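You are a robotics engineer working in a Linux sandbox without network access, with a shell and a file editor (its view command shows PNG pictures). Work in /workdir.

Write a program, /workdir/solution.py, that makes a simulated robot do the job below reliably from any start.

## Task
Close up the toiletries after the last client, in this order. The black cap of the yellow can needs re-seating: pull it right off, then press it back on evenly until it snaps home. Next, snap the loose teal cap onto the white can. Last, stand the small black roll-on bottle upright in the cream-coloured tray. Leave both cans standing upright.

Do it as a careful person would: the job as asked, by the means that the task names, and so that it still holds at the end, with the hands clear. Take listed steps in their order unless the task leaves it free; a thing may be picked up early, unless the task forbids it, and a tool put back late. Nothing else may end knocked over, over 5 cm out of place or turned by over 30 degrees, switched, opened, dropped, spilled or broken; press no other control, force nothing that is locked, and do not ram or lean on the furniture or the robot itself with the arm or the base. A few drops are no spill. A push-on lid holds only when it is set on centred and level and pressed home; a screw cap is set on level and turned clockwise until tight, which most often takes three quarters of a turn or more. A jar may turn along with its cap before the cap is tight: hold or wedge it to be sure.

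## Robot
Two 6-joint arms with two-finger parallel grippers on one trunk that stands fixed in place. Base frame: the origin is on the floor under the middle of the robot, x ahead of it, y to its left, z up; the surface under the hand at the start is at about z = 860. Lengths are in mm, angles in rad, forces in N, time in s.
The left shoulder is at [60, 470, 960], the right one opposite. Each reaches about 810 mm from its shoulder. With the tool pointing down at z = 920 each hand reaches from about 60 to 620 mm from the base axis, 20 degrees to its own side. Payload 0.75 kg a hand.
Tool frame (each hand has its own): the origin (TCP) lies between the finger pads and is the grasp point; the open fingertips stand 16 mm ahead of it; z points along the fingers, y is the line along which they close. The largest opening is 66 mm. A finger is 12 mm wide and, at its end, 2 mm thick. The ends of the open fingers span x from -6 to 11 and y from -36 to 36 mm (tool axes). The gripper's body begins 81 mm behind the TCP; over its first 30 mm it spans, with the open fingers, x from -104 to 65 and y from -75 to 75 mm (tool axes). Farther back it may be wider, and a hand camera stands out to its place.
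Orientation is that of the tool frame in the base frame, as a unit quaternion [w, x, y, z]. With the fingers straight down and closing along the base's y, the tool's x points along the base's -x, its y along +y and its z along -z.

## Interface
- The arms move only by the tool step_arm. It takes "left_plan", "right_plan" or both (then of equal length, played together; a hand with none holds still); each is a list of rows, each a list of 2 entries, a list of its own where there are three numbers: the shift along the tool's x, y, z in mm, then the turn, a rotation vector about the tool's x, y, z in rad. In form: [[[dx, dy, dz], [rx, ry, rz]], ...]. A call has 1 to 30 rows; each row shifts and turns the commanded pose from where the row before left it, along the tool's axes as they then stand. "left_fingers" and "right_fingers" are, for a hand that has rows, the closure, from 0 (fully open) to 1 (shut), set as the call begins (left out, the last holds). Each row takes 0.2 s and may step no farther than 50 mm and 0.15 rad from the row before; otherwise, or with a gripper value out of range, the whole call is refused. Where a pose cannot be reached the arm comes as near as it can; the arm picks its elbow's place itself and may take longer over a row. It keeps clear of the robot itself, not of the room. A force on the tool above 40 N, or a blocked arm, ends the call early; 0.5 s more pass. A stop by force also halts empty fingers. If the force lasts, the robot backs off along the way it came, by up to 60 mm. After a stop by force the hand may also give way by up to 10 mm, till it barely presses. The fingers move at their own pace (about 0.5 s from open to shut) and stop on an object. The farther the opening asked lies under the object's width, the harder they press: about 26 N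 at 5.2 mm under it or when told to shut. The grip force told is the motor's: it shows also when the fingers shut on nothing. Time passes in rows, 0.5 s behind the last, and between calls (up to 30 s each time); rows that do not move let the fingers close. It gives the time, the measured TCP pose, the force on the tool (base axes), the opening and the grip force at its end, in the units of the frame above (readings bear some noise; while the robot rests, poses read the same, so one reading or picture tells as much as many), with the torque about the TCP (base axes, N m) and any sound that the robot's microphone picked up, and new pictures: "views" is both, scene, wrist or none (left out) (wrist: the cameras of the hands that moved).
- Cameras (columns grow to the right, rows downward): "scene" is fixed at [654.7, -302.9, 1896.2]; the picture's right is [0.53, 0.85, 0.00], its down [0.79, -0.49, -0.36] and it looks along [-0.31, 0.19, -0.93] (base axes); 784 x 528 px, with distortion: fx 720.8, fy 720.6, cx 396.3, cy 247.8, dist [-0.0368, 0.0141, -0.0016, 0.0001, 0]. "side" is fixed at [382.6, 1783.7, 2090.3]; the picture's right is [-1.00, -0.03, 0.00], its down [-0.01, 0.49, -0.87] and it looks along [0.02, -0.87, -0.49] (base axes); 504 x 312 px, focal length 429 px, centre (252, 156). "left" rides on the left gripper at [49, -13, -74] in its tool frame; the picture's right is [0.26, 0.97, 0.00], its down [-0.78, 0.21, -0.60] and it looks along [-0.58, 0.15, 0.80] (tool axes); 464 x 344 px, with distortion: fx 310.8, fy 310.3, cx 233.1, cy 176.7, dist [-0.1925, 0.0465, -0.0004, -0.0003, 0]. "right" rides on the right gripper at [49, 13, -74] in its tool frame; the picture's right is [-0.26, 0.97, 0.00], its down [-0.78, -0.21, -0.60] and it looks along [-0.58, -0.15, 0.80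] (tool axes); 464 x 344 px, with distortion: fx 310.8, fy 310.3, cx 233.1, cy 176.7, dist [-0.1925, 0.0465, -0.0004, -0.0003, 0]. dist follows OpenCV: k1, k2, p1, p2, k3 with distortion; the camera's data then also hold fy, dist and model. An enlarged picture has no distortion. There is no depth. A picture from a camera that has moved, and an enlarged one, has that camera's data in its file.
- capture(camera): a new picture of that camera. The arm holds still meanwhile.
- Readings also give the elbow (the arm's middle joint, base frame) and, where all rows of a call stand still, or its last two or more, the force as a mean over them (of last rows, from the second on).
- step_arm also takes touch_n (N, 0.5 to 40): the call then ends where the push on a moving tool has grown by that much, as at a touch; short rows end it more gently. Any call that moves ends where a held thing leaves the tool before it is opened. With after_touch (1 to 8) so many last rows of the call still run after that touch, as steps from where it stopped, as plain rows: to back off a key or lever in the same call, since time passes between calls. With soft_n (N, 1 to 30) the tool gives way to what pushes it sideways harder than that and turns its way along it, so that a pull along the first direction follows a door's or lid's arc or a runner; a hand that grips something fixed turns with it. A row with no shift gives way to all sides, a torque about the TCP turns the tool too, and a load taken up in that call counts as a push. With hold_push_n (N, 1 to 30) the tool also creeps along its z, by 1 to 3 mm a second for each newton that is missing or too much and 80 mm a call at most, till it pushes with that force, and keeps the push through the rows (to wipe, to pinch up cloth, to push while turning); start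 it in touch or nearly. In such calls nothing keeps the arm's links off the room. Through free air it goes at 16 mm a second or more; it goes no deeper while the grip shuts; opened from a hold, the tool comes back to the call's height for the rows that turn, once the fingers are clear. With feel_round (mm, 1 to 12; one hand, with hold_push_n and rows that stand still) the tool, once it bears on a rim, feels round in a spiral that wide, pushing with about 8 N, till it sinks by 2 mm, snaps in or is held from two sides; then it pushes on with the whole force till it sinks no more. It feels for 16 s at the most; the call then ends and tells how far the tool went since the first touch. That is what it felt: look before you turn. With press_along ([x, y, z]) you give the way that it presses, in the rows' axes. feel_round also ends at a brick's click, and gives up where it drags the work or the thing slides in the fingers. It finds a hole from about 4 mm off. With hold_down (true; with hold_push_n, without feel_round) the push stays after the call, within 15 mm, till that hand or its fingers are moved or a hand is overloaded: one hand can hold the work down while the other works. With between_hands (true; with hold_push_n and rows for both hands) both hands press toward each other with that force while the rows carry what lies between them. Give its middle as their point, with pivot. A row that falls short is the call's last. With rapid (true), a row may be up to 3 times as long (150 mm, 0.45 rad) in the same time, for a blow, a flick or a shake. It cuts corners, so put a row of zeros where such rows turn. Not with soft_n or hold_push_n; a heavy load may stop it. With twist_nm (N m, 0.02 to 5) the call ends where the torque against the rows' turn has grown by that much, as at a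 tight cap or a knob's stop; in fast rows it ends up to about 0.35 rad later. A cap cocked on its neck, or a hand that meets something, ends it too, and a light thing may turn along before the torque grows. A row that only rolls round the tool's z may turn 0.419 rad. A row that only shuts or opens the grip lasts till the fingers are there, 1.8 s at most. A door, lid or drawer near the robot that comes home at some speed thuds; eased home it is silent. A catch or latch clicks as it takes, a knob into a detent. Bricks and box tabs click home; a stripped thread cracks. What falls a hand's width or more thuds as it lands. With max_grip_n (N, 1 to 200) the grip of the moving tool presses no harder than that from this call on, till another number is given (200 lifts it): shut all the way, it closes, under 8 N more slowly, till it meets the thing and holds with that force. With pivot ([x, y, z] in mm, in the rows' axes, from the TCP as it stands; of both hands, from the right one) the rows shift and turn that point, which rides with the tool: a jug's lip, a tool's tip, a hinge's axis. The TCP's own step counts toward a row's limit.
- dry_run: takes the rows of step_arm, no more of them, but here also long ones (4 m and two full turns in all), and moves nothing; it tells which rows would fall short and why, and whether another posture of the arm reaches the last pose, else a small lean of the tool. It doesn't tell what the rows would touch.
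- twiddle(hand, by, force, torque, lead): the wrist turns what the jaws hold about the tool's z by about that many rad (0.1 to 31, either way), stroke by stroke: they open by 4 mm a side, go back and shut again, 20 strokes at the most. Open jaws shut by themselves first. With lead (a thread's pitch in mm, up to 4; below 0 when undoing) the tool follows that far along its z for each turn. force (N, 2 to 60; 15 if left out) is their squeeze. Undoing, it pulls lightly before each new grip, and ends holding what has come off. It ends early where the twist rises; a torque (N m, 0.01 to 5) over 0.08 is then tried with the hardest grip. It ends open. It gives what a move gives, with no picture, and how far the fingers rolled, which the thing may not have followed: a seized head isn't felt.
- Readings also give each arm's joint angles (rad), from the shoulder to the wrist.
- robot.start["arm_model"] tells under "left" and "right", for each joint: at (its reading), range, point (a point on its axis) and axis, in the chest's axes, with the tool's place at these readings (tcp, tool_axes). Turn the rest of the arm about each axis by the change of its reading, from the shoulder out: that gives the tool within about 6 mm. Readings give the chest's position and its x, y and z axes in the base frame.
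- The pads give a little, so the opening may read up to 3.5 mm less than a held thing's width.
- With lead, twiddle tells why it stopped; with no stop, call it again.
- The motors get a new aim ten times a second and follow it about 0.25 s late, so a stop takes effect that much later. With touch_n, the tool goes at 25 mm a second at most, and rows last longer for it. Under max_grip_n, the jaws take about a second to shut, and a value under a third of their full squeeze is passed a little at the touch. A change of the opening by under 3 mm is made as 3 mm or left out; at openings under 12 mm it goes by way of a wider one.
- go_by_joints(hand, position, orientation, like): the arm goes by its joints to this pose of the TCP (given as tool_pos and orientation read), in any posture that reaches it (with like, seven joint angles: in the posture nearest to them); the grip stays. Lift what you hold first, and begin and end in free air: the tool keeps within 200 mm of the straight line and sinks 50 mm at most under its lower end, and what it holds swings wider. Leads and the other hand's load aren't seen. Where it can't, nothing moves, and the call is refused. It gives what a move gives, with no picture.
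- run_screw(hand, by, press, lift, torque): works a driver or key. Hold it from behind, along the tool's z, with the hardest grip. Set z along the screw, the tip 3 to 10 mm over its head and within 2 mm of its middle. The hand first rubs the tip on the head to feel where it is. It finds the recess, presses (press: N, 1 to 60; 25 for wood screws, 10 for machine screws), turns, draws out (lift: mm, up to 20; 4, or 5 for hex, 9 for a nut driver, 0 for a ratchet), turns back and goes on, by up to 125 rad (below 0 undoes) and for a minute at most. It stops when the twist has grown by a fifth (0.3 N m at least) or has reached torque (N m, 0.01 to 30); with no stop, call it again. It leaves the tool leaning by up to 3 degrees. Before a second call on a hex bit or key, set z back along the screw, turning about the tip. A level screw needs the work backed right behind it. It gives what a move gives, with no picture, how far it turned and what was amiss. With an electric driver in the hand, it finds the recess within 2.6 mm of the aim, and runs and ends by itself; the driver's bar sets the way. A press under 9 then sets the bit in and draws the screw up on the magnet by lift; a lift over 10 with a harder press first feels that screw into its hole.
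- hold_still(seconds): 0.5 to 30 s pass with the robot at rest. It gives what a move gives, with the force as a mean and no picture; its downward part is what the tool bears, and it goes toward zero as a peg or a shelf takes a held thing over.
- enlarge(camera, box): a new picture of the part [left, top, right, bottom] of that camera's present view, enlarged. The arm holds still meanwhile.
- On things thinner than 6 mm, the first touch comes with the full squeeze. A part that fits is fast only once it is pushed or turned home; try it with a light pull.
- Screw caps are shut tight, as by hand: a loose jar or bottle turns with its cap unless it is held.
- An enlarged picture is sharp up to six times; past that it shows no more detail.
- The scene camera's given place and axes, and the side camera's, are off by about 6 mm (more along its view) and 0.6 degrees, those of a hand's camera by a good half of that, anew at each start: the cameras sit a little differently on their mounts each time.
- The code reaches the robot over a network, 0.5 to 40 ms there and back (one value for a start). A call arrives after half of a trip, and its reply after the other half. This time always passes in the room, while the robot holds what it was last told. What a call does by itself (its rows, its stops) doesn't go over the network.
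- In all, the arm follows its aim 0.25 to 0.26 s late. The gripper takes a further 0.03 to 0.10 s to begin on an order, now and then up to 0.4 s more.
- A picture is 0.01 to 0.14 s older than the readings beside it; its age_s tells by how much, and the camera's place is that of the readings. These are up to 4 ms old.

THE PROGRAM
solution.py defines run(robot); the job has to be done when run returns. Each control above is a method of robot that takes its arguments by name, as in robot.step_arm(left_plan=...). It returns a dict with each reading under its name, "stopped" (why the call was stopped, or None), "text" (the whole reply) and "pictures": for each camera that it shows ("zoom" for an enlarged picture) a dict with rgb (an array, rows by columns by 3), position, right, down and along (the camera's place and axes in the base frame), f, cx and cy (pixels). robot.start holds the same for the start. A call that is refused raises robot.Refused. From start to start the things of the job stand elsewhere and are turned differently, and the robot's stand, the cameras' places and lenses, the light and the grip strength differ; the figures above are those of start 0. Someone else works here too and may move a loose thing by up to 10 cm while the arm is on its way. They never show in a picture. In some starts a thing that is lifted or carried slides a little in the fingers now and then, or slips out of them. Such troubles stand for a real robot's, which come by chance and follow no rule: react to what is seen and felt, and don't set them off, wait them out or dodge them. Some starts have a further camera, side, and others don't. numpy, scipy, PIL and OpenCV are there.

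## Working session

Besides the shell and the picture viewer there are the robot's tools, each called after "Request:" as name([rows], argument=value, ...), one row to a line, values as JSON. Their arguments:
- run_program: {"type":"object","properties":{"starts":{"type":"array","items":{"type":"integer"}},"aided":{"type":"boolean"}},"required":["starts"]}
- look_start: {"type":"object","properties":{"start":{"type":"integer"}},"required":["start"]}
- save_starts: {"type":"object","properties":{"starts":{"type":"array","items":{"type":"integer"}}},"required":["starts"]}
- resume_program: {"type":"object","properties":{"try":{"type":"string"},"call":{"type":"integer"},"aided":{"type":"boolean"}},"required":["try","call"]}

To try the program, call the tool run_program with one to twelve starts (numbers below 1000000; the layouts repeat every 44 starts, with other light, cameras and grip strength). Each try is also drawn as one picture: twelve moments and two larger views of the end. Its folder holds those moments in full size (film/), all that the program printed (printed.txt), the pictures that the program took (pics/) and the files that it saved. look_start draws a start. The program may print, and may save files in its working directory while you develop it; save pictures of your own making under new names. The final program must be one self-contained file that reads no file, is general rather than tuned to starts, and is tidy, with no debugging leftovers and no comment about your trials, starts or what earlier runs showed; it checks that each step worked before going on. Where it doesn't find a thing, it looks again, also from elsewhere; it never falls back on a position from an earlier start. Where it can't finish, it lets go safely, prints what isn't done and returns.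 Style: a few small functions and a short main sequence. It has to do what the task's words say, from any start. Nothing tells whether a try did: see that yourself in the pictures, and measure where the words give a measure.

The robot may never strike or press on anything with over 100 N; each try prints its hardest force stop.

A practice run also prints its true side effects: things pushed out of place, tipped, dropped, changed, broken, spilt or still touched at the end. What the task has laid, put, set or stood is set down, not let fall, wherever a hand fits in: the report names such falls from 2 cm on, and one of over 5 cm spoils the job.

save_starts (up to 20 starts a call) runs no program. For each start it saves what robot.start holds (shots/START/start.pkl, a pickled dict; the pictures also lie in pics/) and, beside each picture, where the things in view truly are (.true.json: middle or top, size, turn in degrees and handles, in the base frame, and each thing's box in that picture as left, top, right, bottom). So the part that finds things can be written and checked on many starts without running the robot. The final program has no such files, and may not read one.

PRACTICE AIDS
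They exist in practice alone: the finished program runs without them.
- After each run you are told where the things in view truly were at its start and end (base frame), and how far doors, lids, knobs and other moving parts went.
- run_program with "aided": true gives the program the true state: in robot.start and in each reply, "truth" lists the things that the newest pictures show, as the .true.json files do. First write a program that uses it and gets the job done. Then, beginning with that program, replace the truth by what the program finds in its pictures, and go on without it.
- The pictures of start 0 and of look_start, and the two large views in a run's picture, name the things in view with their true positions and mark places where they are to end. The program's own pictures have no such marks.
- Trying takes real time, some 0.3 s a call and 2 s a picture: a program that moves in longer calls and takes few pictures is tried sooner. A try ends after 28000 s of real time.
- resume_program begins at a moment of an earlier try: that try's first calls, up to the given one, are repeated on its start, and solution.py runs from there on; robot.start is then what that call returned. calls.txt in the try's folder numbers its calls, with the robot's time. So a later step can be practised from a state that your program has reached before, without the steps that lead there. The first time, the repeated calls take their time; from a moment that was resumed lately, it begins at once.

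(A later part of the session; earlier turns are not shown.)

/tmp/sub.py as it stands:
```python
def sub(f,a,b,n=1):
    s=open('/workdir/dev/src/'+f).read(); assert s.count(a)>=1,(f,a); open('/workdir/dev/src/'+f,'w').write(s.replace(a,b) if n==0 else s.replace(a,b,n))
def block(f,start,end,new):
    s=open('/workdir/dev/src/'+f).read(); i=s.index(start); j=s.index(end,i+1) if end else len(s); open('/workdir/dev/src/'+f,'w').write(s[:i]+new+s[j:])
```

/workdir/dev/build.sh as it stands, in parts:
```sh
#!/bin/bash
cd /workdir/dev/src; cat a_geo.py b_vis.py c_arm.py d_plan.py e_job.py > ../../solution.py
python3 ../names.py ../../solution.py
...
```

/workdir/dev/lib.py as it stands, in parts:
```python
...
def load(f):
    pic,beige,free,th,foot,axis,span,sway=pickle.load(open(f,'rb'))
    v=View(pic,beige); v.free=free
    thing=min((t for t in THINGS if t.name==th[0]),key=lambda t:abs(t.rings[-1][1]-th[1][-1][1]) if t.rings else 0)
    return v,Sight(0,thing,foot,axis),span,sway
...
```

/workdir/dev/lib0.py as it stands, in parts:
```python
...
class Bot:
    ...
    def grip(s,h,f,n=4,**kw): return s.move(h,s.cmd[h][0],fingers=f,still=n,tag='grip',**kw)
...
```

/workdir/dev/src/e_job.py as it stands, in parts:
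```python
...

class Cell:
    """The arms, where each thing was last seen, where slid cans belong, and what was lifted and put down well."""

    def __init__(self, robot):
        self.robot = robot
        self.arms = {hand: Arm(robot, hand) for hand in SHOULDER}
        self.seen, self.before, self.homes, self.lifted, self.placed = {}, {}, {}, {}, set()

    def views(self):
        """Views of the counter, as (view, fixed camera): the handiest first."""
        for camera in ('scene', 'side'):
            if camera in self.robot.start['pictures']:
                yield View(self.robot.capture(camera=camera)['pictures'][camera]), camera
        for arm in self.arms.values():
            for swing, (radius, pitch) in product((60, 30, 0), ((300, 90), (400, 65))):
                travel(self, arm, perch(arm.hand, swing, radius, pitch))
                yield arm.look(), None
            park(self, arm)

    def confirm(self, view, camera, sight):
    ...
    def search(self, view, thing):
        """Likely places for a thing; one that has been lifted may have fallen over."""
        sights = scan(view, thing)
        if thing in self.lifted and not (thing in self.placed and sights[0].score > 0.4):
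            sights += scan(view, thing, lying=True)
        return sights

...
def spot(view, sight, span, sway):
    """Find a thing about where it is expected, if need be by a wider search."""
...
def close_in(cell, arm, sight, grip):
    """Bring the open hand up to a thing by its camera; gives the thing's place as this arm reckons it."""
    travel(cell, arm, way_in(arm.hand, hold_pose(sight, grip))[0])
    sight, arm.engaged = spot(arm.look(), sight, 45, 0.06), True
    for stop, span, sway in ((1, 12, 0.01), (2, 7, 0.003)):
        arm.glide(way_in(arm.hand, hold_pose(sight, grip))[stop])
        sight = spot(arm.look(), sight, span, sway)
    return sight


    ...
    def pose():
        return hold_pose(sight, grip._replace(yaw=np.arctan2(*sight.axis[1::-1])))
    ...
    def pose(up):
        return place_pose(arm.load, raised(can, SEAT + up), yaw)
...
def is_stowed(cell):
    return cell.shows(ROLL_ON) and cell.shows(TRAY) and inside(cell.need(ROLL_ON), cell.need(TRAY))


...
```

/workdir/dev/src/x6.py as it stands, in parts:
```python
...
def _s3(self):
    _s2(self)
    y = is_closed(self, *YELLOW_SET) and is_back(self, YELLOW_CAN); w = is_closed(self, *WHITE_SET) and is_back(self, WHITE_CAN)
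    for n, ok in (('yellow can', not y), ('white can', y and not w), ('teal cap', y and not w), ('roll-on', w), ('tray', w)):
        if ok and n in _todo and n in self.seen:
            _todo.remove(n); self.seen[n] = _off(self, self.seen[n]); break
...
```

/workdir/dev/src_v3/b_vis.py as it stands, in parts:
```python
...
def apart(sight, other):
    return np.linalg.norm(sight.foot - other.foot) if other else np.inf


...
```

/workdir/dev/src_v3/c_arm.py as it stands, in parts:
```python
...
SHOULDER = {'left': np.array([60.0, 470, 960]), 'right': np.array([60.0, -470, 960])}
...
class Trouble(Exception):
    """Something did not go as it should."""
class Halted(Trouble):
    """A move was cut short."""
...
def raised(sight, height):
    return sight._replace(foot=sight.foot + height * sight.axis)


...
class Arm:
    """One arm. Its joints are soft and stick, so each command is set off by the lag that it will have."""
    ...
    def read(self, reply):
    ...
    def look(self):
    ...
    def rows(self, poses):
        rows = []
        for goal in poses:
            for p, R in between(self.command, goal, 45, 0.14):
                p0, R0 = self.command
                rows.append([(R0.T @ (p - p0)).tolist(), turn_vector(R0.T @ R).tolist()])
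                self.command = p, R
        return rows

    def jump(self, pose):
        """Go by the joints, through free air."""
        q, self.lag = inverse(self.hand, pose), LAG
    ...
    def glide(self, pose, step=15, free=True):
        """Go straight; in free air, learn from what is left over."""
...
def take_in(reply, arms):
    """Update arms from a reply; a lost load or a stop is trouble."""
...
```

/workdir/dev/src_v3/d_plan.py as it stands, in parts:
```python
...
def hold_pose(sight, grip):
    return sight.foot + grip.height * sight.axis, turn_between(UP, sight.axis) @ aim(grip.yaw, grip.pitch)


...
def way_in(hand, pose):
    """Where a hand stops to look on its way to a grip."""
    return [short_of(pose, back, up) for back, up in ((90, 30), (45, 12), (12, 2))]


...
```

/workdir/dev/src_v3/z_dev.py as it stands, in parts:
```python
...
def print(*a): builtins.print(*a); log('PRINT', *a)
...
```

```bash
cd /workdir; grep -B14 -A15 "MOVED tray" runs/030_start103/out.txt | cut -c1-175 | sed 's/  */ /g; s/_[gj]\.//'; cat > /tmp/a.py <<'E'
import glob,pickle,numpy as np
J=[]
for f in sorted(glob.glob('runs/02[3-9]_*/rec.pkl')):
    for n,name,fr,kw,r in pickle.load(open(f,'rb')):
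        if name=='go_by_joints': J.append((np.linalg.norm(np.array(kw['position'])-r[kw['hand']+'_tool_pos']).round(),f[5:-8],n))
J.sort(reverse=True); print(len(J),[(int(a),b,c) for a,b,c in J[:8]])
E
python3 /tmp/a.py
```

```text
146 jump t=204 r [ 346.4 -351.8 1034.7] q5=1.50 F=[-12. -5. -6.] w=39.6 e=[-0.8 -0.6 -1.3]
147 jump t=205 r [ 348.1 -350.7 975.8] q5=1.29 F=[1. 1. 5.] w=39.6 e=[ 0.9 0.5 -0.2]
 TRUE Ro(346,-352,z933,t2)
 SEE d37 roll-on s=0.64 top=[ 347.7 -351. 997.2] d=[ 0.3 0.2 -0.3] tilt=[-0.1 -0. ]
149 glide t=207 r [ 347.7 -351.5 933.3] q5=1.15 F=[1. 0. 6.] w=39.6 e=[ 0.8 -0. -1. ] r=0.2
150 glide t=208 r [ 348.3 -351.2 913.6] q5=1.08 F=[2. 0. 7.] w=39.6 e=[ 1.4 0.3 -0.7] r=0.2
151 glide t=209 r [ 349.5 -350.5 905.6] q5=1.04 F=[ 3. 2. 25.] w=39.6 e=[2.6 1. 5.3] r=0.6
152 release.relax t=210 r [ 349.5 -350.5 905.8] q5=1.04 F=[-1. 1. 4.] w=39.6
153 release.fingers t=211 r [ 349.6 -350.2 906. ] q5=1.04 F=[-1. 1. 2.] w=65.5
154 glide t=213 r [ 350.1 -350.4 973.8] q5=1.28 F=[ 2. 1. -9.] w=65.5 e=[-0.1 -0.7 -2.2] r=0.4
155 jump t=214 r [ 351.3 -349.7 1147.4] q5=1.87 F=[-0. 0. -8.] w=65.5 e=[ 1.2 0.7 -2.6]
156 jump t=216 r [ 59.4 -182.1 1147.2] q5=1.84 F=[ 0. 12. 7.] w=65.5 e=[-0.6 2.9 -2.8]
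 TRUE Ro(350,-356,z864,t0) Tr(348,-306,z860,t0)
 SURVEY white can* [500. 109.] 0.75 | yellow can* [540. -36.] 0.71 | tray [ 348. -309.] 0.48 | roll-on [ 348. -360.] 0.50 |
MOVED tray [-20.4 85.8 0. ]
 PLAN plan_transfer (20.5 (right h42/y111/p70 h42/y83/p70))
158 jump t=222 r [ 382. -444.5 1048.4] q5=1.64 F=[2. 0. 6.] w=65.5 e=[ 1.6 -0.7 -1.6]
159 jump t=223 r [ 381.7 -444.9 931.6] q5=1.28 F=[ 2. -0. 6.] w=65.5 e=[ 1.3 -1.1 -0.4]
 SEE d38 roll-on s=0.47 top=[ 345.2 -353.8 919.6] d=[-3. 5.9 -3.4] tilt=[-0.8 0.3]
161 glide t=226 r [ 363. -398.1 907.3] q5=1.14 F=[16. -1. -2.] w=65.5 e=[ 1.4 -2.1 -3.3] r=0.2
 TRUE Ro(343,-347,z864,t0) Tr(343,-297,z860,t0)
 SEE d39 roll-on s=0.43 top=[ 340.5 -346.5 923.1] d=[-4.7 7.3 3.5] tilt=[-1. 0.4]
163 glide t=227 r [ 344.4 -357.8 904.4] q5=1.07 F=[15. 1. -2.] w=65.5 e=[-0.7 0.1 0.3] r=0.3
 TRUE Ro(325,-314,z864,t0) Tr(330,-264,z860,t0)
 SEE d40 roll-on s=0.22 top=[ 334.6 -338.3 927.4] d=[-5.9 8.2 4.3] tilt=[-1. 0.4]
 SEE d41 roll-on s=0.41 top=[ 321.8 -314.5 924.7] d=[-18.7 32. 1.5] tilt=[-1.6 1.4]
PRINT Setback: the roll-on is not where it was
165 release.relax t=229 r [ 344. -357.3 904.2] q5=1.07 F=[ 6. 0. -2.] w=65.5
166 release.fingers t=231 r [ 343.9 -357.3 904.3] q5=1.07 F=[ 6. -1. -2.] w=65.5
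167 glide t=232 r [ 349.8 -377.4 968.4] q5=1.30 F=[ 1. 2. -10.] w=65.5 e=[-1.6 1.4 -2.1] r=0.1
1805 [(107, '025_start0', 89), (53, '023_start28', 6), (49, '024_start68', 105), (48, '023_start1', 54), (45, '029_start89', 49), (45, '024_start45', 48), (45, '023_start17', 49), (44, '023_start1', 101)]
```

```bash
cd /workdir; cat > /tmp/a.py <<'E'
import glob,pickle,numpy as np
np.set_printoptions(precision=2,suppress=True,linewidth=200)
J=[]
for f in sorted(glob.glob('runs/02[3-9]_*/rec.pkl')):
    R=pickle.load(open(f,'rb'))
    for k,(n,name,fr,kw,r) in enumerate(R):
        if name=='go_by_joints':
            d=r[kw['hand']+'_tool_pos']-np.array(kw['position'])
            J.append((np.linalg.norm(d).round(),f[5:-8],n,d,np.array(kw['position']),np.array(r[kw['hand']+'_joint angles'])-kw['like'],np.array(kw['like'])))
J.sort(key=lambda x:-x[0]); print(np.percentile([j[0] for j in J],[50,90,95,98,99]))
for j in J[:8]+J[20:24]+J[40:42]: print(*j)
E
python3 /tmp/a.py; dev/lg 029_start89 46 52 | cut -c1-200
```

```text
[ 9.   21.   26.8  34.92 39.  ]
107.0 025_start0 89 [  17.19   26.38 -101.77] [ 289.71 -360.78 1157.77] [ 0.01  0.27  0.    0.22 -0.2   0.05  0.51] [ 1.19 -0.85  0.    2.34  1.97 -1.23 -1.77]
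53.0 023_start28 6 [ 2.79 -0.71 53.25] [484.41 -25.89 989.75] [-0.   -0.06  0.   -0.03  0.02 -0.02  0.08] [ 0.86  0.53  0.    1.6  -0.   -0.35  0.  ]
49.0 024_start68 105 [-24.95 -42.05  -0.8 ] [ 471.05 -292.55  990.3 ] [-0.07 -0.11  0.    0.16 -0.01 -0.02 -0.04] [0.37 0.33 0.   1.37 0.08 1.47 0.12]
48.0 023_start1 54 [  8.52  -8.54 -46.33] [ 529.98  -71.16 1194.03] [-0.    0.06  0.    0.01 -0.01 -0.    0.01] [ 0.92  0.63  0.    0.79  2.36 -0.34 -2.34]
45.0 023_start17 49 [  5.79  -8.   -43.6 ] [ 539.31  -21.9  1192.8 ] [ 0.    0.05  0.    0.02  0.31 -0.01 -0.31] [ 0.8   0.46  0.    1.12 -2.51 -0.02  2.56]
45.0 024_start45 48 [  7.6   -7.31 -43.87] [ 504.4   -58.59 1192.77] [-0.    0.05  0.    0.01  0.01 -0.01 -0.01] [ 0.94  0.5   0.    1.03  2.05 -0.26 -2.  ]
45.0 029_start89 49 [  7.88  -7.5  -43.91] [ 503.32  -60.3  1190.91] [-0.    0.05  0.    0.02 -0.    0.    0.  ] [ 0.94  0.55  0.    0.83  2.65 -0.5  -2.56]
44.0 023_start1 101 [  7.34  -7.92 -42.83] [ 497.56  -59.78 1190.93] [-0.    0.05  0.    0.01  0.   -0.01 -0.  ] [ 0.95  0.49  0.    1.    2.3  -0.34 -2.21]
38.0 023_start20 147 [  5.23   6.51 -37.24] [ 543.77  -50.11 1187.14] [ 0.    0.04  0.    0.02  0.   -0.   -0.01] [ 0.72  0.36  0.    1.04 -0.    0.59  0.04]
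38.0 023_start20 152 [  5.94  -6.12 -36.75] [ 544.56   47.12 1187.75] [ 0.    0.05  0.    0.01 -0.01 -0.    0.01] [ 0.63  0.32  0.    1.28 -1.99 -0.3   1.96]
38.0 024_start69 52 [  2.59  -9.46 -37.05] [ 394.11  -94.94 1187.45] [ 0.    0.05  0.    0.02 -0.01 -0.    0.01] [ 1.25  0.52  0.    0.98  1.8  -0.8  -1.81]
38.0 029_start95 69 [  4.38  -6.87 -36.61] [ 497.62   -3.33 1187.81] [ 0.    0.04  0.    0.01 -0.01 -0.01  0.01] [ 0.73  0.33  0.    1.27 -1.9  -0.32  1.85]
33.0 023_start20 115 [  5.59  -4.66 -31.83] [ 519.71   81.46 1183.63] [-0.    0.04  0.    0.01  0.   -0.01 -0.01] [ 0.59  0.19  0.    1.45 -1.97 -0.37  2.02]
33.0 023_start23 159 [  3.4   -9.13 -31.38] [ 365.6    -3.87 1176.18] [-0.    0.05  0.    0.01 -0.    0.    0.01] [ 1.35  0.55  0.    0.89  1.83 -1.48 -1.67]
 46 release.relax t=57 l [564.4 -107.8 961.6] q5=-0.27 F=[4 -8 -6] w=48.6
 47 release.fingers t=58 l [565.1 -107.3 962.9] q5=-0.27 F=[8 -13 -6] w=65.7
 48 glide t=60 l [510.4 -69.2 990.8] q5=-0.23 F=[14 -14 -8] w=65.7 e=[-2.9 -3.8 6.4] r=1.2
 49 jump t=62 l [511.2 -67.8 1147] q5=-0.50 F=[2 -1 -9] w=65.7 e=[0.8 1.4 -3]
 50 jump t=66 l [273.8 256.5 1146.9] q5=1.85 F=[11 -11 8] w=65.7 e=[1.7 -1.4 -3.1]
 51 jump t=67 l [61.3 184 1146.8] q5=1.85 F=[0 -13 7] w=65.7 e=[1.3 -1 -3.2]
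 CONFIRM scene white can [411.7 157.3 860] 0.38 True
 SURVEY tray [348 -134] 0.67 | yellow can* [562 -99] 0.59 | roll-on [362 -323] 0.44 | white can [412 157] 0.38 | teal cap [390 237] 0.63 |
 PLAN plan_transfer (27.2 (left h25/y-55/p42 h25/y-42/p42))
```

```bash
cd /workdir; cat > /tmp/a.py <<'E'
import glob,re,numpy as np
J=[]
for f in sorted(glob.glob('runs/02[0-9]_*/out.txt')):
    for l in open(f):
        m=re.search(r'jump.* e=\[(.*?)\]',l)
        if m:
            e=np.array(m[1].split(),float)
            if np.linalg.norm(e)>12: print(f[5:-8],re.sub(' +',' ',l)[:130].rstrip())
E
python3 /tmp/a.py | head -30; dev/lg 023_start28 0 9 | cut -c1-190
```

```text
023_start1  40 _j.jump t=52 r [ 558.1 -105.2 1121.9] q5=1.10 F=[-29. -18. -21.] w=57.1 stops so far: 1, the hardest at 40 N e=[ 1.5 1.2 -18.5
023_start1  41 _j.jump t=53 r [ 556.5 -101.9 1099. ] q5=0.84 F=[20. 11. 14.] w=57.1 stops so far: 1, the hardest at 40 N e=[-1.1 -0.8 18.6]
023_start28  6 _j.jump t=37 l [ 487.2 -26.6 1043. ] q5=-0.37 F=[ 4. -6. 29.] w=66.0 e=[ 3.4 -0.2 53. ]
024_start45  73 _j.jump t=92 l [ 275.1 131.8 1128.1] q5=0.79 F=[-2. 11. -8.] w=53.0 e=[-1.9 3.2 13. ]
024_start66  73 _j.jump t=90 l [ 445.4 119.9 1134.1] q5=0.79 F=[-7. 8. -7.] w=54.8 e=[-2.8 2.1 16.9]
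025_start0  20 _j.jump t=27 r [ 440.6 -353.8 1138.1] q5=2.20 F=[-1. 1. -9.] w=65.7 e=[ 24.3 7.9 -11.9]
025_start0  23 _j.jump t=48 r [ 431.5 -351.7 1141.1] q5=2.19 F=[-22. -6. -15.] w=65.7 e=[15.9 5.9 -6. ]
025_start0  34 _j.jump t=60 r [ 433.3 -347.1 1141.8] q5=2.19 F=[ 1. 2. -9.] w=40.0 e=[11. 4.8 -8.2]
025_start0  66 _j.jump t=130 r [ 438.5 -346.1 1132. ] q5=2.20 F=[-23. -6. -16.] w=65.7 e=[ 37.8 13.7 -15.7]
025_start0  77 _j.jump t=143 r [ 435.6 -343.6 1131.7] q5=2.19 F=[ 3. 2. -6.] w=39.7 e=[ 35.4 12.8 -18.3]
025_start11  23 _j.jump t=49 r [ 415. -272.9 1133.7] q5=2.19 F=[-21. -9. -15.] w=65.9 e=[ 34.6 21.6 -14.9]
025_start11  34 _j.jump t=61 r [ 419.5 -246.9 1087.2] q5=2.19 F=[ -5. -4. -10.] w=39.2 e=[ 14.7 10.4 -10. ]
026_start68  6 _j.jump t=156 r [ 433.5 -340.1 1139.8] q5=2.19 F=[-20. -10. -16.] w=65.9 e=[21.3 6.4 -7.7]
026_start68  20 _j.jump t=174 r [ 429.1 -306.5 1137.9] q5=2.20 F=[22. 13. 12.] w=65.9 e=[ 25.2 9.8 -12.1]
026_start68  24 _j.jump t=192 r [ 435.9 -334.5 1133.9] q5=2.19 F=[-21. -11. -14.] w=65.9 e=[ 37.3 9.6 -13.8]
026_start68  36 _j.jump t=205 r [ 444.3 -317. 1124.9] q5=2.19 F=[ 2. 0. -8.] w=39.2 e=[ 44.7 13.1 -22.3]
027_start0  20 _j.jump t=29 r [ 435.2 -346.4 1138.4] q5=2.19 F=[ 1. 0. -8.] w=65.7 e=[ 22. 7.4 -11.6]
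027_start0  23 _j.jump t=47 r [ 439.8 -351.1 1128.7] q5=2.19 F=[-22. -5. -15.] w=65.7 e=[ 43. 16. -19.4]
027_start0  24 _j.jump t=48 r [ 524.9 -327.4 971.3] q5=2.20 F=[-28. -8. -6.] w=65.7 e=[13.4 4.7 -9.7]
028_start27  39 _j.jump t=70 r [ 357.9 -26.3 1106.8] q5=0.69 F=[ 7. 18. 2.] w=39.4 e=[ 1.9 7. -25.7]
029_start89  75 _j.jump t=96 l [ 274.9 127.7 1128.3] q5=0.81 F=[-3. 10. -8.] w=55.1 e=[-2.1 2.6 13. ]
 TRUE Y(537,-92,z860,t0) W(451,-29,z860,t0) Ro(301,-357,z860,t0) Bc(537,-92,z1011,t0) Tc(390,180,z860,t0) Tr(508,-268,z860,t0)
 1 jump t=2 r [60 -182.8 1149.3] q5=1.85 F=[1 12 11] w=66.0 e=[-0 2.2 -0.7]
 2 jump t=3 l [264.5 100 1146.5] q5=2.00 F=[12 -22 16] w=66.0 e=[1.2 -3.4 -3.5]
 3 jump t=4 l [60.5 182.2 1149] q5=1.85 F=[0 -13 11] w=66.0 e=[0.5 -2.8 -1]
 SURVEY yellow can* [542 -95] 0.71 | tray [514 -270] 0.63 | white can [456 -33] 0.53 | roll-on [307 -360] 0.43 | teal cap [395 175] 0.68 |
 PLAN plan_pull (4.2 (left h100/y-50/p12 right h176/y58/p42))
 5 jump t=33 l [486.6 -25.2 1141.2] q5=-0.11 F=[-11 16 -6] w=66.0 e=[2.8 1.2 -7.8]
 6 jump t=37 l [487.2 -26.6 1043] q5=-0.37 F=[4 -6 29] w=66.0 e=[3.4 -0.2 53]
 TRUE W(434,-38,z857,t12)
 SEE d00 yellow can s=0.67 top=[531 -95.3 1042.2] d=[-11.2 -0.5 7.9] tilt=[-3.7 -1.1]
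 8 glide t=40 l [502.5 -63.2 1048.1] q5=-0.34 F=[-14 15 26] w=66.0 e=[-4 -3.5 68] r=10.0
 TRUE W(443,-59,z858,t19)
 SEE d01 yellow can s=0.64 top=[531.2 -94.2 1041.7] d=[0.2 1.1 -0.5] tilt=[-3.5 -0.5]
```

```bash
cd /workdir; cat > /tmp/p.py <<'E'
exec(open('/workdir/dev/sub.py').read())
sub('c_arm.py',"""        self.command = p, R
        take_in(reply, [self])
""","""        self.command = p, R
        take_in(reply, [self])
        if self.pose[0][2] > pose[0][2] + 30:
            raise Halted('the hand has come down on something')
""")
sub('e_job.py',"""    sight, arm.engaged = spot(arm.look(), sight, 45, 0.06), True
    for stop, span, sway in ((1, 12, 0.01), (2, 7, 0.003)):
        arm.glide(way_in(arm.hand, hold_pose(sight, grip))[stop])
        sight = spot(arm.look(), sight, span, sway)
    return sight
""","""    seen = spot(arm.look(), sight, 45, 0.06)
    if apart(raised(seen, grip.height), raised(sight, grip.height)) > 36 and all(apart(sight, old) > 10 for old in cell.doubted):
        cell.doubted.append(sight)
        raise Trouble(f'the {sight.thing.name} may have been moved')
    arm.engaged = True
    for stop, span, sway in ((1, 12, 0.01), (2, 7, 0.003)):
        arm.glide(way_in(arm.hand, hold_pose(seen, grip))[stop])
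        seen = spot(arm.look(), seen, span, sway)
    return seen
""")
block('e_job.py','class Cell:','    def views(','''class Cell:
    """The arms, and what is known about the things."""

    def __init__(self, robot):
        self.robot = robot
        self.arms = {hand: Arm(robot, hand) for hand in SHOULDER}
        self.seen, self.before = {}, {}  # the sights of the last two surveys, by name
        self.doubted = []  # sights that a close look has once disagreed with
        self.homes = {}  # where slid cans belong
        self.lifted, self.placed = {}, set()  # where things were lifted from, and which are in place again

''')
sub('x6.py',"if ok and n in _todo","if ok and not is_stowed(self) and n in _todo")
E
python3 /tmp/p.py; dev/build.sh dev x6.py
```

```text
undefined: [] unused: []
1343 /workdir/solution.py
```

Request:
run_program(starts=[100,107,108,109,110,111,112,113], aided=true)

```text
start 100: the program ran to its end; ended at 302 s after 195 calls; force stops 0; side effects: none; picture: runs/031_start100/film.png
truly, at the start (base frame, mm): mousse can middle [605.0, -94.0, 950.0], turned 41.0 degrees; dry shampoo can middle [582.0, 49.0, 950.0], turned 36.0 degrees; roll on bottle middle [321.0, -492.0, 904.0], turned 78.0 degrees; sorting tray top [581.0, -359.0, 864.0], turned -85.0 degrees; mousse cap middle [605.0, -94.0, 1035.0], turned 41.0 degrees; sorting tray middle [581.0, -359.0, 882.0], turned -85.0 degrees
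truly, at the end (base frame, mm): mousse can middle [607.0, -89.0, 950.0], turned 40.0 degrees; dry shampoo can middle [583.0, 49.0, 950.0], turned 38.0 degrees; roll on bottle middle [522.0, -359.0, 908.0], turned 116.0 degrees; sorting tray top [581.0, -359.0, 864.0], turned -85.0 degrees
truly, parts that move: battery charger switch turns from 0 (shut) to 20 (open) degrees: 0 at the start, 0 to 0 on the way, 0 at the end; charger contact spring slides from 0 (shut) to 5 (open) mm: -0 at the start, -0 to -0 on the way, -0 at the end; wax warmer dial turns from 0 (shut) to 240 (open) degrees: 0 at the start, 0 to 0 on the way, 0 at the end; lipstick drawer slides from 0 (shut) to 400 (open) mm: 0 at the start, 0 to 0 on the way, 0 at the end; water flosser switch turns from 0 (shut) to 20 (open) degrees: -0 at the start, -0 to -0 on the way, -0 at the end
Setback: the yellow can may have been moved
Setback: the yellow can may have been moved
Setback: the yellow can may have been moved
Setback: the white can is not where it was
Setback: the roll-on may have been moved
All done

start 107: the program ran to its end; ended at 217 s after 154 calls; force stops 0; side effects: dry shampoo tipped; dry shampoo/cap tipped; dry shampoo was pushed out of place; dry shampoo/cap is still touched; picture: runs/031_start107/film.png
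truly, at the start (base frame, mm): mousse can middle [454.0, -71.0, 950.0], turned -123.0 degrees; dry shampoo can middle [486.0, 84.0, 950.0], turned -149.0 degrees; roll on bottle middle [313.0, -418.0, 904.0], turned 89.0 degrees; sorting tray top [388.0, -241.0, 864.0], turned -96.0 degrees; bath sponge middle [400.0, -450.0, 876.0]; mousse cap middle [454.0, -71.0, 1035.0], turned -123.0 degrees; sorting tray middle [388.0, -241.0, 882.0], turned -96.0 degrees; dry shampoo cap middle [390.0, 230.0, 884.0], turned -90.0 degrees; glass cloth middle [652.0, -482.0, 863.0], its own corners [[534.0, -376.0, 863.0], [544.0, -593.0, 863.0], [763.0, -584.0, 863.0], [754.0, -367.0, 863.0]], 100% lying open; rechargeable battery middle [630.0, 88.0, 885.0], turned -90.0 degrees; rechargeable battery middle [630.0, 24.0, 885.0], turned -90.0 degrees; rechargeable battery middle [650.0, 56.0, 885.0], turned -90.0 degrees
truly, at the end (base frame, mm): mousse can middle [454.0, -71.0, 950.0], turned -121.0 degrees; dry shampoo can middle [405.0, 147.0, 885.0], turned -126.0 degrees; roll on bottle middle [313.0, -418.0, 904.0], turned 89.0 degrees; sorting tray top [388.0, -241.0, 864.0], turned -96.0 degrees; dry shampoo cap middle [405.0, 227.0, 915.0], turned -150.0 degrees; wax tin middle [620.0, 250.0, 895.0], turned -90.0 degrees; nail polish bottle middle [610.0, 350.0, 896.0], turned -70.0 degrees; rechargeable battery middle [630.0, 88.0, 885.0], turned -90.0 degrees; rechargeable battery middle [650.0, 120.0, 885.0], turned -90.0 degrees; teal gel nail stand middle [580.0, 450.0, 873.0], turned -90.0 degrees; battery drawer middle [557.0, 280.0, 672.0], slid to 0.0 (shut 0.0, open 400.0); nail polish bottle middle [670.0, 370.0, 896.0], turned -90.0 degrees; rechargeable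 battery middle [650.0, 56.0, 885.0], turned -90.0 degrees; rechargeable battery middle [630.0, 24.0, 885.0], turned -90.0 degrees; wax warmer dial middle [723.0, 240.0, 903.0], turned to 0.0 degrees (shut 0.0, open 240.0); mousse cap middle [454.0, -71.0, 1035.0], turned -120.0 degrees
truly, parts that move: battery charger switch turns from 0 (shut) to 20 (open) degrees: 0 at the start, 0 to 0 on the way, 0 at the end; wax warmer dial turns from 0 (shut) to 240 (open) degrees: 0 at the start, 0 to 0 on the way, 0 at the end; battery drawer slides from 0 (shut) to 400 (open) mm: 0 at the start, 0 to 0 on the way, 0 at the end
Setback: the yellow can is not where it was
Setback: the white can may have been moved
Setback: the teal cap may have been moved
Setback: the cap does not snap home
Setback: something is in the way of the teal cap
Setback: something is in the way of the teal cap
Setback: something is in the way of the teal cap
Setback: something is in the way of the teal cap
Not done: capping the white can, standing the roll-on in the tray

start 108: the program ran to its end; ended at 510 s after 292 calls; force stops 0; side effects: none; picture: runs/031_start108/film.png
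truly, at the start (base frame, mm): mousse can middle [663.0, 47.0, 950.0], turned -26.0 degrees; dry shampoo can middle [650.0, 158.0, 950.0], turned -116.0 degrees; roll on bottle middle [409.0, -408.0, 904.0], turned 127.0 degrees; sorting tray top [639.0, -191.0, 864.0], turned -173.0 degrees; bath sponge middle [500.0, -450.0, 876.0]; dry shampoo cap middle [490.0, 230.0, 884.0], turned -90.0 degrees; mousse cap middle [663.0, 47.0, 1035.0], turned -26.0 degrees
truly, at the end (base frame, mm): mousse can middle [663.0, 46.0, 950.0], turned -23.0 degrees; dry shampoo can middle [648.0, 158.0, 950.0], turned -117.0 degrees; roll on bottle middle [640.0, -197.0, 908.0], turned 142.0 degrees; sorting tray top [639.0, -191.0, 864.0], turned -173.0 degrees
truly, parts that move: wax warmer dial turns from 0 (shut) to 240 (open) degrees: 0 at the start, 0 to 0 on the way, 0 at the end; battery charger switch turns from 0 (shut) to 20 (open) degrees: 0 at the start, 0 to 0 on the way, 0 at the end; charger contact spring slides from 0 (shut) to 5 (open) mm: -0 at the start, -0 to -0 on the way, -0 at the end; lipstick drawer slides from 0 (shut) to 400 (open) mm: 0 at the start, 0 to 0 on the way, 0 at the end; water flosser switch turns from 0 (shut) to 20 (open) degrees: -0 at the start, -0 to -0 on the way, -0 at the end
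Setback: the yellow can may have been moved
Setback: the white can may have been moved
Setback: the teal cap is not where it was
Setback: the white can is not where it was
Setback: the roll-on is not where it was
Setback: something is in the way of the roll-on
All done

start 109: the program ran to its end; ended at 411 s after 255 calls; force stops 0; side effects: none; picture: runs/031_start109/film.png
truly, at the start (base frame, mm): mousse can middle [583.0, -116.0, 950.0], turned -88.0 degrees; dry shampoo can middle [509.0, -16.0, 950.0], turned 98.0 degrees; roll on bottle middle [376.0, -480.0, 904.0], turned -65.0 degrees; sorting tray top [400.0, -288.0, 864.0], turned 103.0 degrees; sorting tray middle [400.0, -288.0, 882.0], turned 103.0 degrees; mousse cap middle [583.0, -116.0, 1035.0], turned -88.0 degrees; dry shampoo cap middle [440.0, 130.0, 884.0], turned -90.0 degrees
truly, at the end (base frame, mm): mousse can middle [577.0, -117.0, 950.0], turned -88.0 degrees; dry shampoo can middle [509.0, -17.0, 950.0], turned 97.0 degrees; roll on bottle middle [401.0, -291.0, 908.0], turned -44.0 degrees; sorting tray top [400.0, -288.0, 864.0], turned 103.0 degrees
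truly, parts that move: battery charger switch turns from 0 (shut) to 20 (open) degrees: 0 at the start, 0 to 0 on the way, 0 at the end; charger contact spring slides from 0 (shut) to 5 (open) mm: -0 at the start, -0 to -0 on the way, -0 at the end; wax warmer dial turns from 0 (shut) to 240 (open) degrees: 0 at the start, 0 to 0 on the way, 0 at the end; lipstick drawer slides from 0 (shut) to 400 (open) mm: 0 at the start, 0 to 0 on the way, 0 at the end
Setback: the yellow can may have been moved
Setback: the white can is not where it was
Setback: the teal cap may have been moved
Setback: the white can is not where it was
Setback: the roll-on may have been moved
Setback: something is in the way of the roll-on
All done

start 110: the program ran to its end; ended at 280 s after 186 calls; force stops 0; side effects: none; picture: runs/031_start110/film.png
truly, at the start (base frame, mm): mousse can middle [510.0, -119.0, 950.0], turned -101.0 degrees; dry shampoo can middle [578.0, 163.0, 950.0], turned 92.0 degrees; roll on bottle middle [466.0, -409.0, 904.0], turned 95.0 degrees; sorting tray top [484.0, -282.0, 864.0], turned -90.0 degrees; mousse cap middle [510.0, -119.0, 1035.0], turned -101.0 degrees; sorting tray middle [484.0, -282.0, 882.0], turned -90.0 degrees; dry shampoo cap middle [490.0, 180.0, 884.0], turned -90.0 degrees
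truly, at the end (base frame, mm): mousse can middle [511.0, -119.0, 950.0], turned -102.0 degrees; dry shampoo can middle [580.0, 163.0, 950.0], turned 92.0 degrees; roll on bottle middle [520.0, -269.0, 908.0], turned 40.0 degrees; sorting tray top [484.0, -282.0, 864.0], turned -90.0 degrees
truly, parts that move: battery charger switch turns from 0 (shut) to 20 (open) degrees: 0 at the start, 0 to 0 on the way, 0 at the end; wax warmer dial turns from 0 (shut) to 240 (open) degrees: 0 at the start, 0 to 0 on the way, 0 at the end; water flosser switch turns from 0 (shut) to 20 (open) degrees: -0 at the start, -0 to -0 on the way, -0 at the end
Setback: the yellow can may have been moved
Setback: the white can is not where it was
Setback: the teal cap may have been moved
Setback: the white can is not where it was
Setback: the roll-on may have been moved
All done

start 111: the program ran to its end; ended at 410 s after 240 calls; force stops 0; side effects: none; picture: runs/031_start111/film.png
truly, at the start (base frame, mm): mousse can middle [611.0, -146.0, 950.0], turned -171.0 degrees; dry shampoo can middle [476.0, 54.0, 950.0], turned 43.0 degrees; roll on bottle middle [392.0, -383.0, 904.0], turned -97.0 degrees; sorting tray top [435.0, -231.0, 864.0], turned -5.0 degrees; sorting tray middle [435.0, -231.0, 882.0], turned -5.0 degrees; dry shampoo cap middle [440.0, 180.0, 884.0], turned -90.0 degrees; mousse cap middle [611.0, -146.0, 1035.0], turned -171.0 degrees; bath sponge middle [450.0, -500.0, 876.0]
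truly, at the end (base frame, mm): mousse can middle [615.0, -144.0, 950.0], turned -172.0 degrees; dry shampoo can middle [476.0, 54.0, 950.0], turned 44.0 degrees; roll on bottle middle [414.0, -245.0, 908.0], turned -149.0 degrees; sorting tray top [435.0, -231.0, 864.0], turned -6.0 degrees; dry shampoo cap middle [476.0, 54.0, 1035.0], turned -74.0 degrees
truly, parts that move: battery charger switch turns from 0 (shut) to 20 (open) degrees: 0 at the start, 0 to 0 on the way, 0 at the end; water flosser switch turns from 0 (shut) to 20 (open) degrees: -0 at the start, -0 to -0 on the way, -0 at the end; wax warmer dial turns from 0 (shut) to 240 (open) degrees: 0 at the start, 0 to 0 on the way, 0 at the end; charger contact spring slides from 0 (shut) to 5 (open) mm: -0 at the start, -0 to -0 on the way, -0 at the end; lipstick drawer slides from 0 (shut) to 400 (open) mm: 0 at the start, 0 to 0 on the way, 0 at the end
Setback: the yellow can may have been moved
Setback: the yellow can may have been moved
Setback: the teal cap may have been moved
Setback: the teal cap may have been moved
Setback: the white can is not where it was
Setback: the roll-on is not where it was
All done

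start 112: the program ran to its end; ended at 296 s after 187 calls; force stops 0; side effects: none; picture: runs/031_start112/film.png
truly, at the start (base frame, mm): mousse can middle [460.0, -141.0, 950.0], turned -13.0 degrees; dry shampoo can middle [573.0, 56.0, 950.0], turned 2.0 degrees; roll on bottle middle [316.0, -445.0, 904.0], turned 68.0 degrees; sorting tray top [464.0, -287.0, 864.0], turned -86.0 degrees; mousse cap middle [460.0, -141.0, 1035.0], turned -13.0 degrees; dry shampoo cap middle [440.0, 180.0, 884.0], turned -90.0 degrees; sorting tray middle [464.0, -287.0, 882.0], turned -86.0 degrees; bath sponge middle [450.0, -500.0, 876.0]
truly, at the end (base frame, mm): mousse can middle [462.0, -141.0, 950.0], turned -12.0 degrees; dry shampoo can middle [572.0, 56.0, 950.0], turned 1.0 degrees; roll on bottle middle [464.0, -318.0, 908.0], turned 70.0 degrees; sorting tray top [464.0, -287.0, 864.0], turned -86.0 degrees; mousse cap middle [462.0, -141.0, 1035.0], turned -15.0 degrees
truly, parts that move: battery charger switch turns from 0 (shut) to 20 (open) degrees: 0 at the start, 0 to 0 on the way, 0 at the end; water flosser switch turns from 0 (shut) to 20 (open) degrees: -0 at the start, -0 to -0 on the way, -0 at the end; wax warmer dial turns from 0 (shut) to 240 (open) degrees: 0 at the start, 0 to 0 on the way, 0 at the end; charger contact spring slides from 0 (shut) to 5 (open) mm: -0 at the start, -0 to -0 on the way, -0 at the end; lipstick drawer slides from 0 (shut) to 400 (open) mm: 0 at the start, 0 to 0 on the way, 0 at the end
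Setback: the yellow can may have been moved
Setback: the white can is not where it was
Setback: the teal cap may have been moved
Setback: the white can is not where it was
All done

start 113: the program ran to its end; ended at 321 s after 230 calls; force stops 0; side effects: none; picture: runs/031_start113/film.png
truly, at the start (base frame, mm): mousse can middle [466.0, -132.0, 950.0], turned -49.0 degrees; dry shampoo can middle [492.0, -7.0, 950.0], turned 104.0 degrees; roll on bottle middle [425.0, -398.0, 904.0], turned -121.0 degrees; sorting tray top [460.0, -270.0, 864.0], turned -90.0 degrees; mousse cap middle [466.0, -132.0, 1035.0], turned -49.0 degrees; dry shampoo cap middle [440.0, 180.0, 884.0], turned -90.0 degrees; sorting tray middle [460.0, -270.0, 882.0], turned -90.0 degrees; bath sponge middle [450.0, -500.0, 876.0]
truly, at the end (base frame, mm): mousse can middle [466.0, -130.0, 950.0], turned -48.0 degrees; dry shampoo can middle [494.0, -9.0, 950.0], turned 105.0 degrees; roll on bottle middle [401.0, -256.0, 908.0], turned 180.0 degrees; sorting tray top [460.0, -270.0, 864.0], turned -90.0 degrees; mousse cap middle [466.0, -130.0, 1035.0], turned -52.0 degrees
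truly, parts that move: wax warmer dial turns from 0 (shut) to 240 (open) degrees: 0 at the start, 0 to 0 on the way, 0 at the end; battery charger switch turns from 0 (shut) to 20 (open) degrees: 0 at the start, 0 to 0 on the way, 0 at the end; charger contact spring slides from 0 (shut) to 5 (open) mm: -0 at the start, -0 to -0 on the way, -0 at the end; water flosser switch turns from 0 (shut) to 20 (open) degrees: -0 at the start, -0 to -0 on the way, -0 at the end
Setback: the white can is not where it was
Setback: the teal cap may have been moved
Setback: the white can is not where it was
Setback: the roll-on may have been moved
All done
```

```bash
cd /workdir; grep -A62 "MOVED white" runs/031_start107/out.txt | tail -62 | grep -v "seat.press" | cut -c1-175 | sed 's/  */ /g; s/_[gj]\.//' | head -60; grep -h "MOVED" runs/031_start107/out.txt; grep -h -B3 "may have been" runs/031_start100/out.txt runs/031_start111/out.txt | grep "SEE" | cut -c1-150
```

```text
 86 glide t=140 l [ 441.3 134.4 1090.7] q5=0.58 F=[ 13. -11. 3.] w=65.9 e=[ 1.2 -0.7 2.3] r=0.6
 87 jump t=142 l [ 339.3 313.7 1090.4] q5=0.94 F=[12. -6. 4.] w=65.9 e=[ 0.2 0. -0.3]
 88 jump t=143 l [340. 315.1 914.7] q5=0.55 F=[1. 1. 6.] w=65.9 e=[ 0.9 1.4 -0.3]
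 SEE d22 teal cap s=0.68 top=[401.1 243.8 886.7] d=[10.1 3.6 4.2] tilt=[-0.3 2. ]
 90 glide t=146 l [376.1 282.2 900.4] q5=0.51 F=[-10. 6. 4.] w=65.9 e=[ 1. 1.6 -0.8] r=0.6
 SEE d23 teal cap s=0.65 top=[399.5 243.1 886.1] d=[-1.6 -0.7 -0.7] tilt=[-0.4 1.8]
 92 glide t=148 l [392.6 252.8 890.4] q5=0.46 F=[-10. 6. 3.] w=65.9 e=[ 0.1 -0.2 -0.2] r=0.4
 SEE d24 teal cap s=0.65 top=[396.6 242.8 885. ] d=[-2.9 -0.3 -1. ] tilt=[-0.4 1.8]
 94 glide t=149 l [396.2 243.4 887.3] q5=0.45 F=[-11. 5. 4.] w=65.9 e=[-0.3 0.5 -0.2] r=0.3
 95 grasp.fingers t=150 l [397.1 242.6 887.5] q5=0.45 F=[-8. 5. 5.] w=54.3
 96 glide t=151 l [396.7 242.4 904.2] q5=0.43 F=[ 2. 1. -10.] w=54.3 e=[-0.4 -0.2 -1.3] r=0.4
 TRUE Tc(390,231,z876,t0)
 SEE d25 teal cap s=0.70 top=[396.3 243.7 901.5] d=[ 0.2 1.1 -0.2] tilt=[0.3 1.5]
 98 glide t=152 l [397.1 242.9 927.9] q5=0.43 F=[ 1. 1. -9.] w=54.3 e=[0.4 0.5 0.2] r=0.2
 99 jump t=154 l [ 396.2 241.5 1120.8] q5=0.84 F=[ 2. -2. -8.] w=54.3 e=[-0.9 -1.4 -0.6]
100 jump t=156 l [ 337.7 34.6 1118.1] q5=0.86 F=[-5. 14. -9.] w=54.3 e=[-0.1 -0.5 -3.3]
 TRUE Tc(340,33,z1089,t5)
 SEE d26 teal cap s=0.75 top=[ 337.1 35.8 1115.5] d=[ 0.2 -0.1 -0.1] tilt=[ 2.1 -2.1]
 SEE d27 white can s=0.56 top=[ 477.3 80.1 1009.2] d=[ 5.1 18.5 -10.6] tilt=[1.2 2.2]
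102 glide t=159 l [ 473.5 62.5 1112.6] q5=0.74 F=[-12. 11. -6.] w=54.3 e=[ 0.9 -0.3 -3.9] r=0.3
 TRUE Tc(473,59,z1082,t1)
 SEE d28 teal cap s=0.75 top=[ 472.9 63.5 1109.8] d=[-0.1 -0. -0.1] tilt=[2. 2.4]
104 glide t=161 l [ 474.3 64.5 1084. ] q5=0.61 F=[ 14. -15. 4.] w=54.3 e=[0.3 0.6 2.2] r=0.2
105 glide t=162 l [ 475.6 60.9 1069.2] q5=0.50 F=[ 7. -6. 17.] w=54.1 e=[ 2.2 -1.6 13.4] r=2.5
106 glide t=162 l [ 474.9 62.1 1067.2] q5=0.51 F=[ 5. -5. 16.] w=54.0 e=[ 1.5 -0.4 11.4] r=2.1
107 glide t=163 l [ 473.7 62.1 1065.8] q5=0.52 F=[ 7. -6. 20.] w=54.0 e=[ 0.3 -0.4 10. ] r=1.7
 TRUE W(485,85,z860,t1) Tc(471,57,z1034,t7)
 SEE d29 teal cap s=0.41 top=[ 472. 64.9 1066.8] d=[-1.2 1.9 3.8] tilt=[-0.1 3.3]
 SEE d30 teal cap s=0.71 top=[ 472.6 63.3 1065.6] d=[-0.6 0.2 2.6] tilt=[ 2.8 -3.3]
109 glide t=165 l [ 471.7 64.4 1051.9] q5=0.31 F=[ 9. -11. 16.] w=53.6 e=[-2.1 2.5 5.5] r=0.2
110 glide t=166 l [ 474.9 62.5 1052. ] q5=0.29 F=[-10. 7. 13.] w=53.6 e=[1.1 0.6 5.6] r=0.8
111 glide t=166 l [ 475. 62.4 1051.8] q5=0.29 F=[ 6. -5. 22.] w=53.6 e=[1.2 0.5 5.4] r=1.0
 TRUE W(478,90,z859,t6) Tc(475,52,z1006,t39)
 SEE d31 teal cap s=0.36 top=[ 478.5 59.7 1055.6] d=[ 4.6 -3.9 4.1] tilt=[-0.2 3.2]
 SEE d32 teal cap s=0.40 top=[ 471.3 65.8 1059.8] d=[-2.6 2.3 8.4] tilt=[-6.1 3.4]
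 SEE d33 teal cap s=0.38 top=[ 488.3 54.2 1050.3] d=[14.4 -9.4 -1.4] tilt=[ 1.9 -2.8]
 SEE d34 teal cap s=0.51 top=[ 464.6 70.2 1064. ] d=[-9.4 6.7 12.8] tilt=[-12.2 7.7]
 SEE d35 white can s=0.14 top=[ 473.6 61.6 1009.9] d=[ 1.4 0. -9.8] tilt=[1.1 3.2]
113 glide t=170 l [ 479. 57.7 1049.6] q5=0.59 F=[-15. 11. 21.] w=53.6 e=[-0.7 1.9 25.4] r=3.2
115 press.relax t=172 l [468.6 64.3 967.8] q5=0.64 F=[ 1. -0. 4.] w=53.4
116 glide t=173 l [463.4 69.2 974.1] q5=0.75 F=[-0. -0. -9.] w=53.4 e=[ -5.2 4.9 -28.7] r=4.4
 TRUE W(410,158,z857,t90) Tc(468,63,z923,t66)
 SEE d36 teal cap s=0.42 top=[460.7 72.5 988.3] d=[ 1.7 -1.5 -2.4] tilt=[11.8 -2.9]
 SEE d37 teal cap s=0.44 top=[456. 76.4 995.2] d=[-3. 2.3 4.5] tilt=[10. 2.4]
 SEE d38 teal cap s=0.39 top=[468. 67.1 977. ] d=[ 6.5 -5.3 -14.5] tilt=[18.9 -7.8]
 SEE d39 teal cap s=0.61 top=[455.3 76.8 996.4] d=[-1.4 1.4 7.1] tilt=[3.8 1.4]
118 glide t=178 l [ 482.1 56.5 1048.5] q5=0.99 F=[-17. 14. -8.] w=53.4 e=[ 0.1 0.6 -8.9] r=1.4
119 glide t=179 l [ 481.3 54.8 1030.8] q5=0.90 F=[ 20. -15. 4.] w=53.4 e=[-0.2 0.4 -0.6] r=0.2
 TRUE Tc(486,48,z979,t63)
 SEE d40 teal cap s=0.51 top=[ 472.2 64.3 1053.1] d=[-0.5 0.4 0.7] tilt=[1.2 3.1]
 SEE d41 white can s=0.15 top=[ 472.7 66.4 1028. ] d=[0.5 4.8 8.2] tilt=[1.1 3.2]
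121 glide t=180 l [ 482.2 53.4 1023.4] q5=0.87 F=[ 3. -1. 6.] w=53.4 e=[ 0.4 -0.2 -0.3] r=0.3
 TRUE Tc(487,47,z971,t63)
 SEE d42 teal cap s=0.51 top=[ 472.9 62.9 1045.8] d=[-0.1 0.1 0.1] tilt=[0.8 3.1]
 SEE d43 white can s=0.17 top=[ 461.7 59. 1021.4] d=[-10.5 -2.6 1.7] tilt=[1.1 3.2]
123 glide t=182 l [ 481.2 52.2 1016.2] q5=0.86 F=[ 2. -2. 6.] w=53.4 e=[-0.5 -0.9 -0.4] r=0.4
125 press.relax t=183 l [ 478.4 54.3 1005.5] q5=0.87 F=[ 2. -3. -1.] w=53.4
126 glide t=184 l [ 478.1 54.4 1040.7] q5=0.98 F=[ 1. -1. -8.] w=53.4 e=[-0.3 0.1 0.2] r=0.3
 TRUE Tc(483,49,z989,t65)
 SEE d44 teal cap s=0.50 top=[ 469.6 63.6 1063.5] d=[-0. -0. -0.] tilt=[2.5 2. ]
MOVED yellow can [-41.8  68.1   0. ]
MOVED white can [-33.5 -34.6   0. ]
MOVED teal cap [-30.7 -28.6   0. ]
MOVED white can [-15.3 -27.8   0. ]
      SEE d00 yellow can s=0.69 top=[ 619.8 -120.6 1045.9] d=[-0.3 35.  11.6] tilt=[ 0.5 -5.2]
      SEE d01 yellow can s=0.70 top=[ 616.8 -123.9 1039.3] d=[ 25.4 -38.4   5. ] tilt=[ 1.9 -4.3]
      SEE d17 yellow can s=0.67 top=[ 524.7 -121.6 1040.3] d=[ 26.6 -36.2   6. ] tilt=[ 1.7 -3.9]
      SEE d36 roll-on s=0.58 top=[ 319.4 -490.4  920.9] d=[ -3.8 -45.7  -2.1] tilt=[-2.1 -3.6]
      SEE d00 yellow can s=0.48 top=[ 592.8 -169.3 1044.1] d=[  6.7 -58.9   9.8] tilt=[-1.7 -0.8]
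      SEE d04 yellow can s=0.65 top=[ 435.7   -0.  1019.6] d=[ 13.4  41.3 -14.7] tilt=[ 3.8 -0.3]
      SEE d23 teal cap s=0.66 top=[451.1 194.9 887.5] d=[14.6 32.9  5. ] tilt=[0.1 2.3]
      SEE d27 teal cap s=0.43 top=[468.8 112.4 900.8] d=[ 76.4 -15.3  18.3] tilt=[-0.6  0.2]
```

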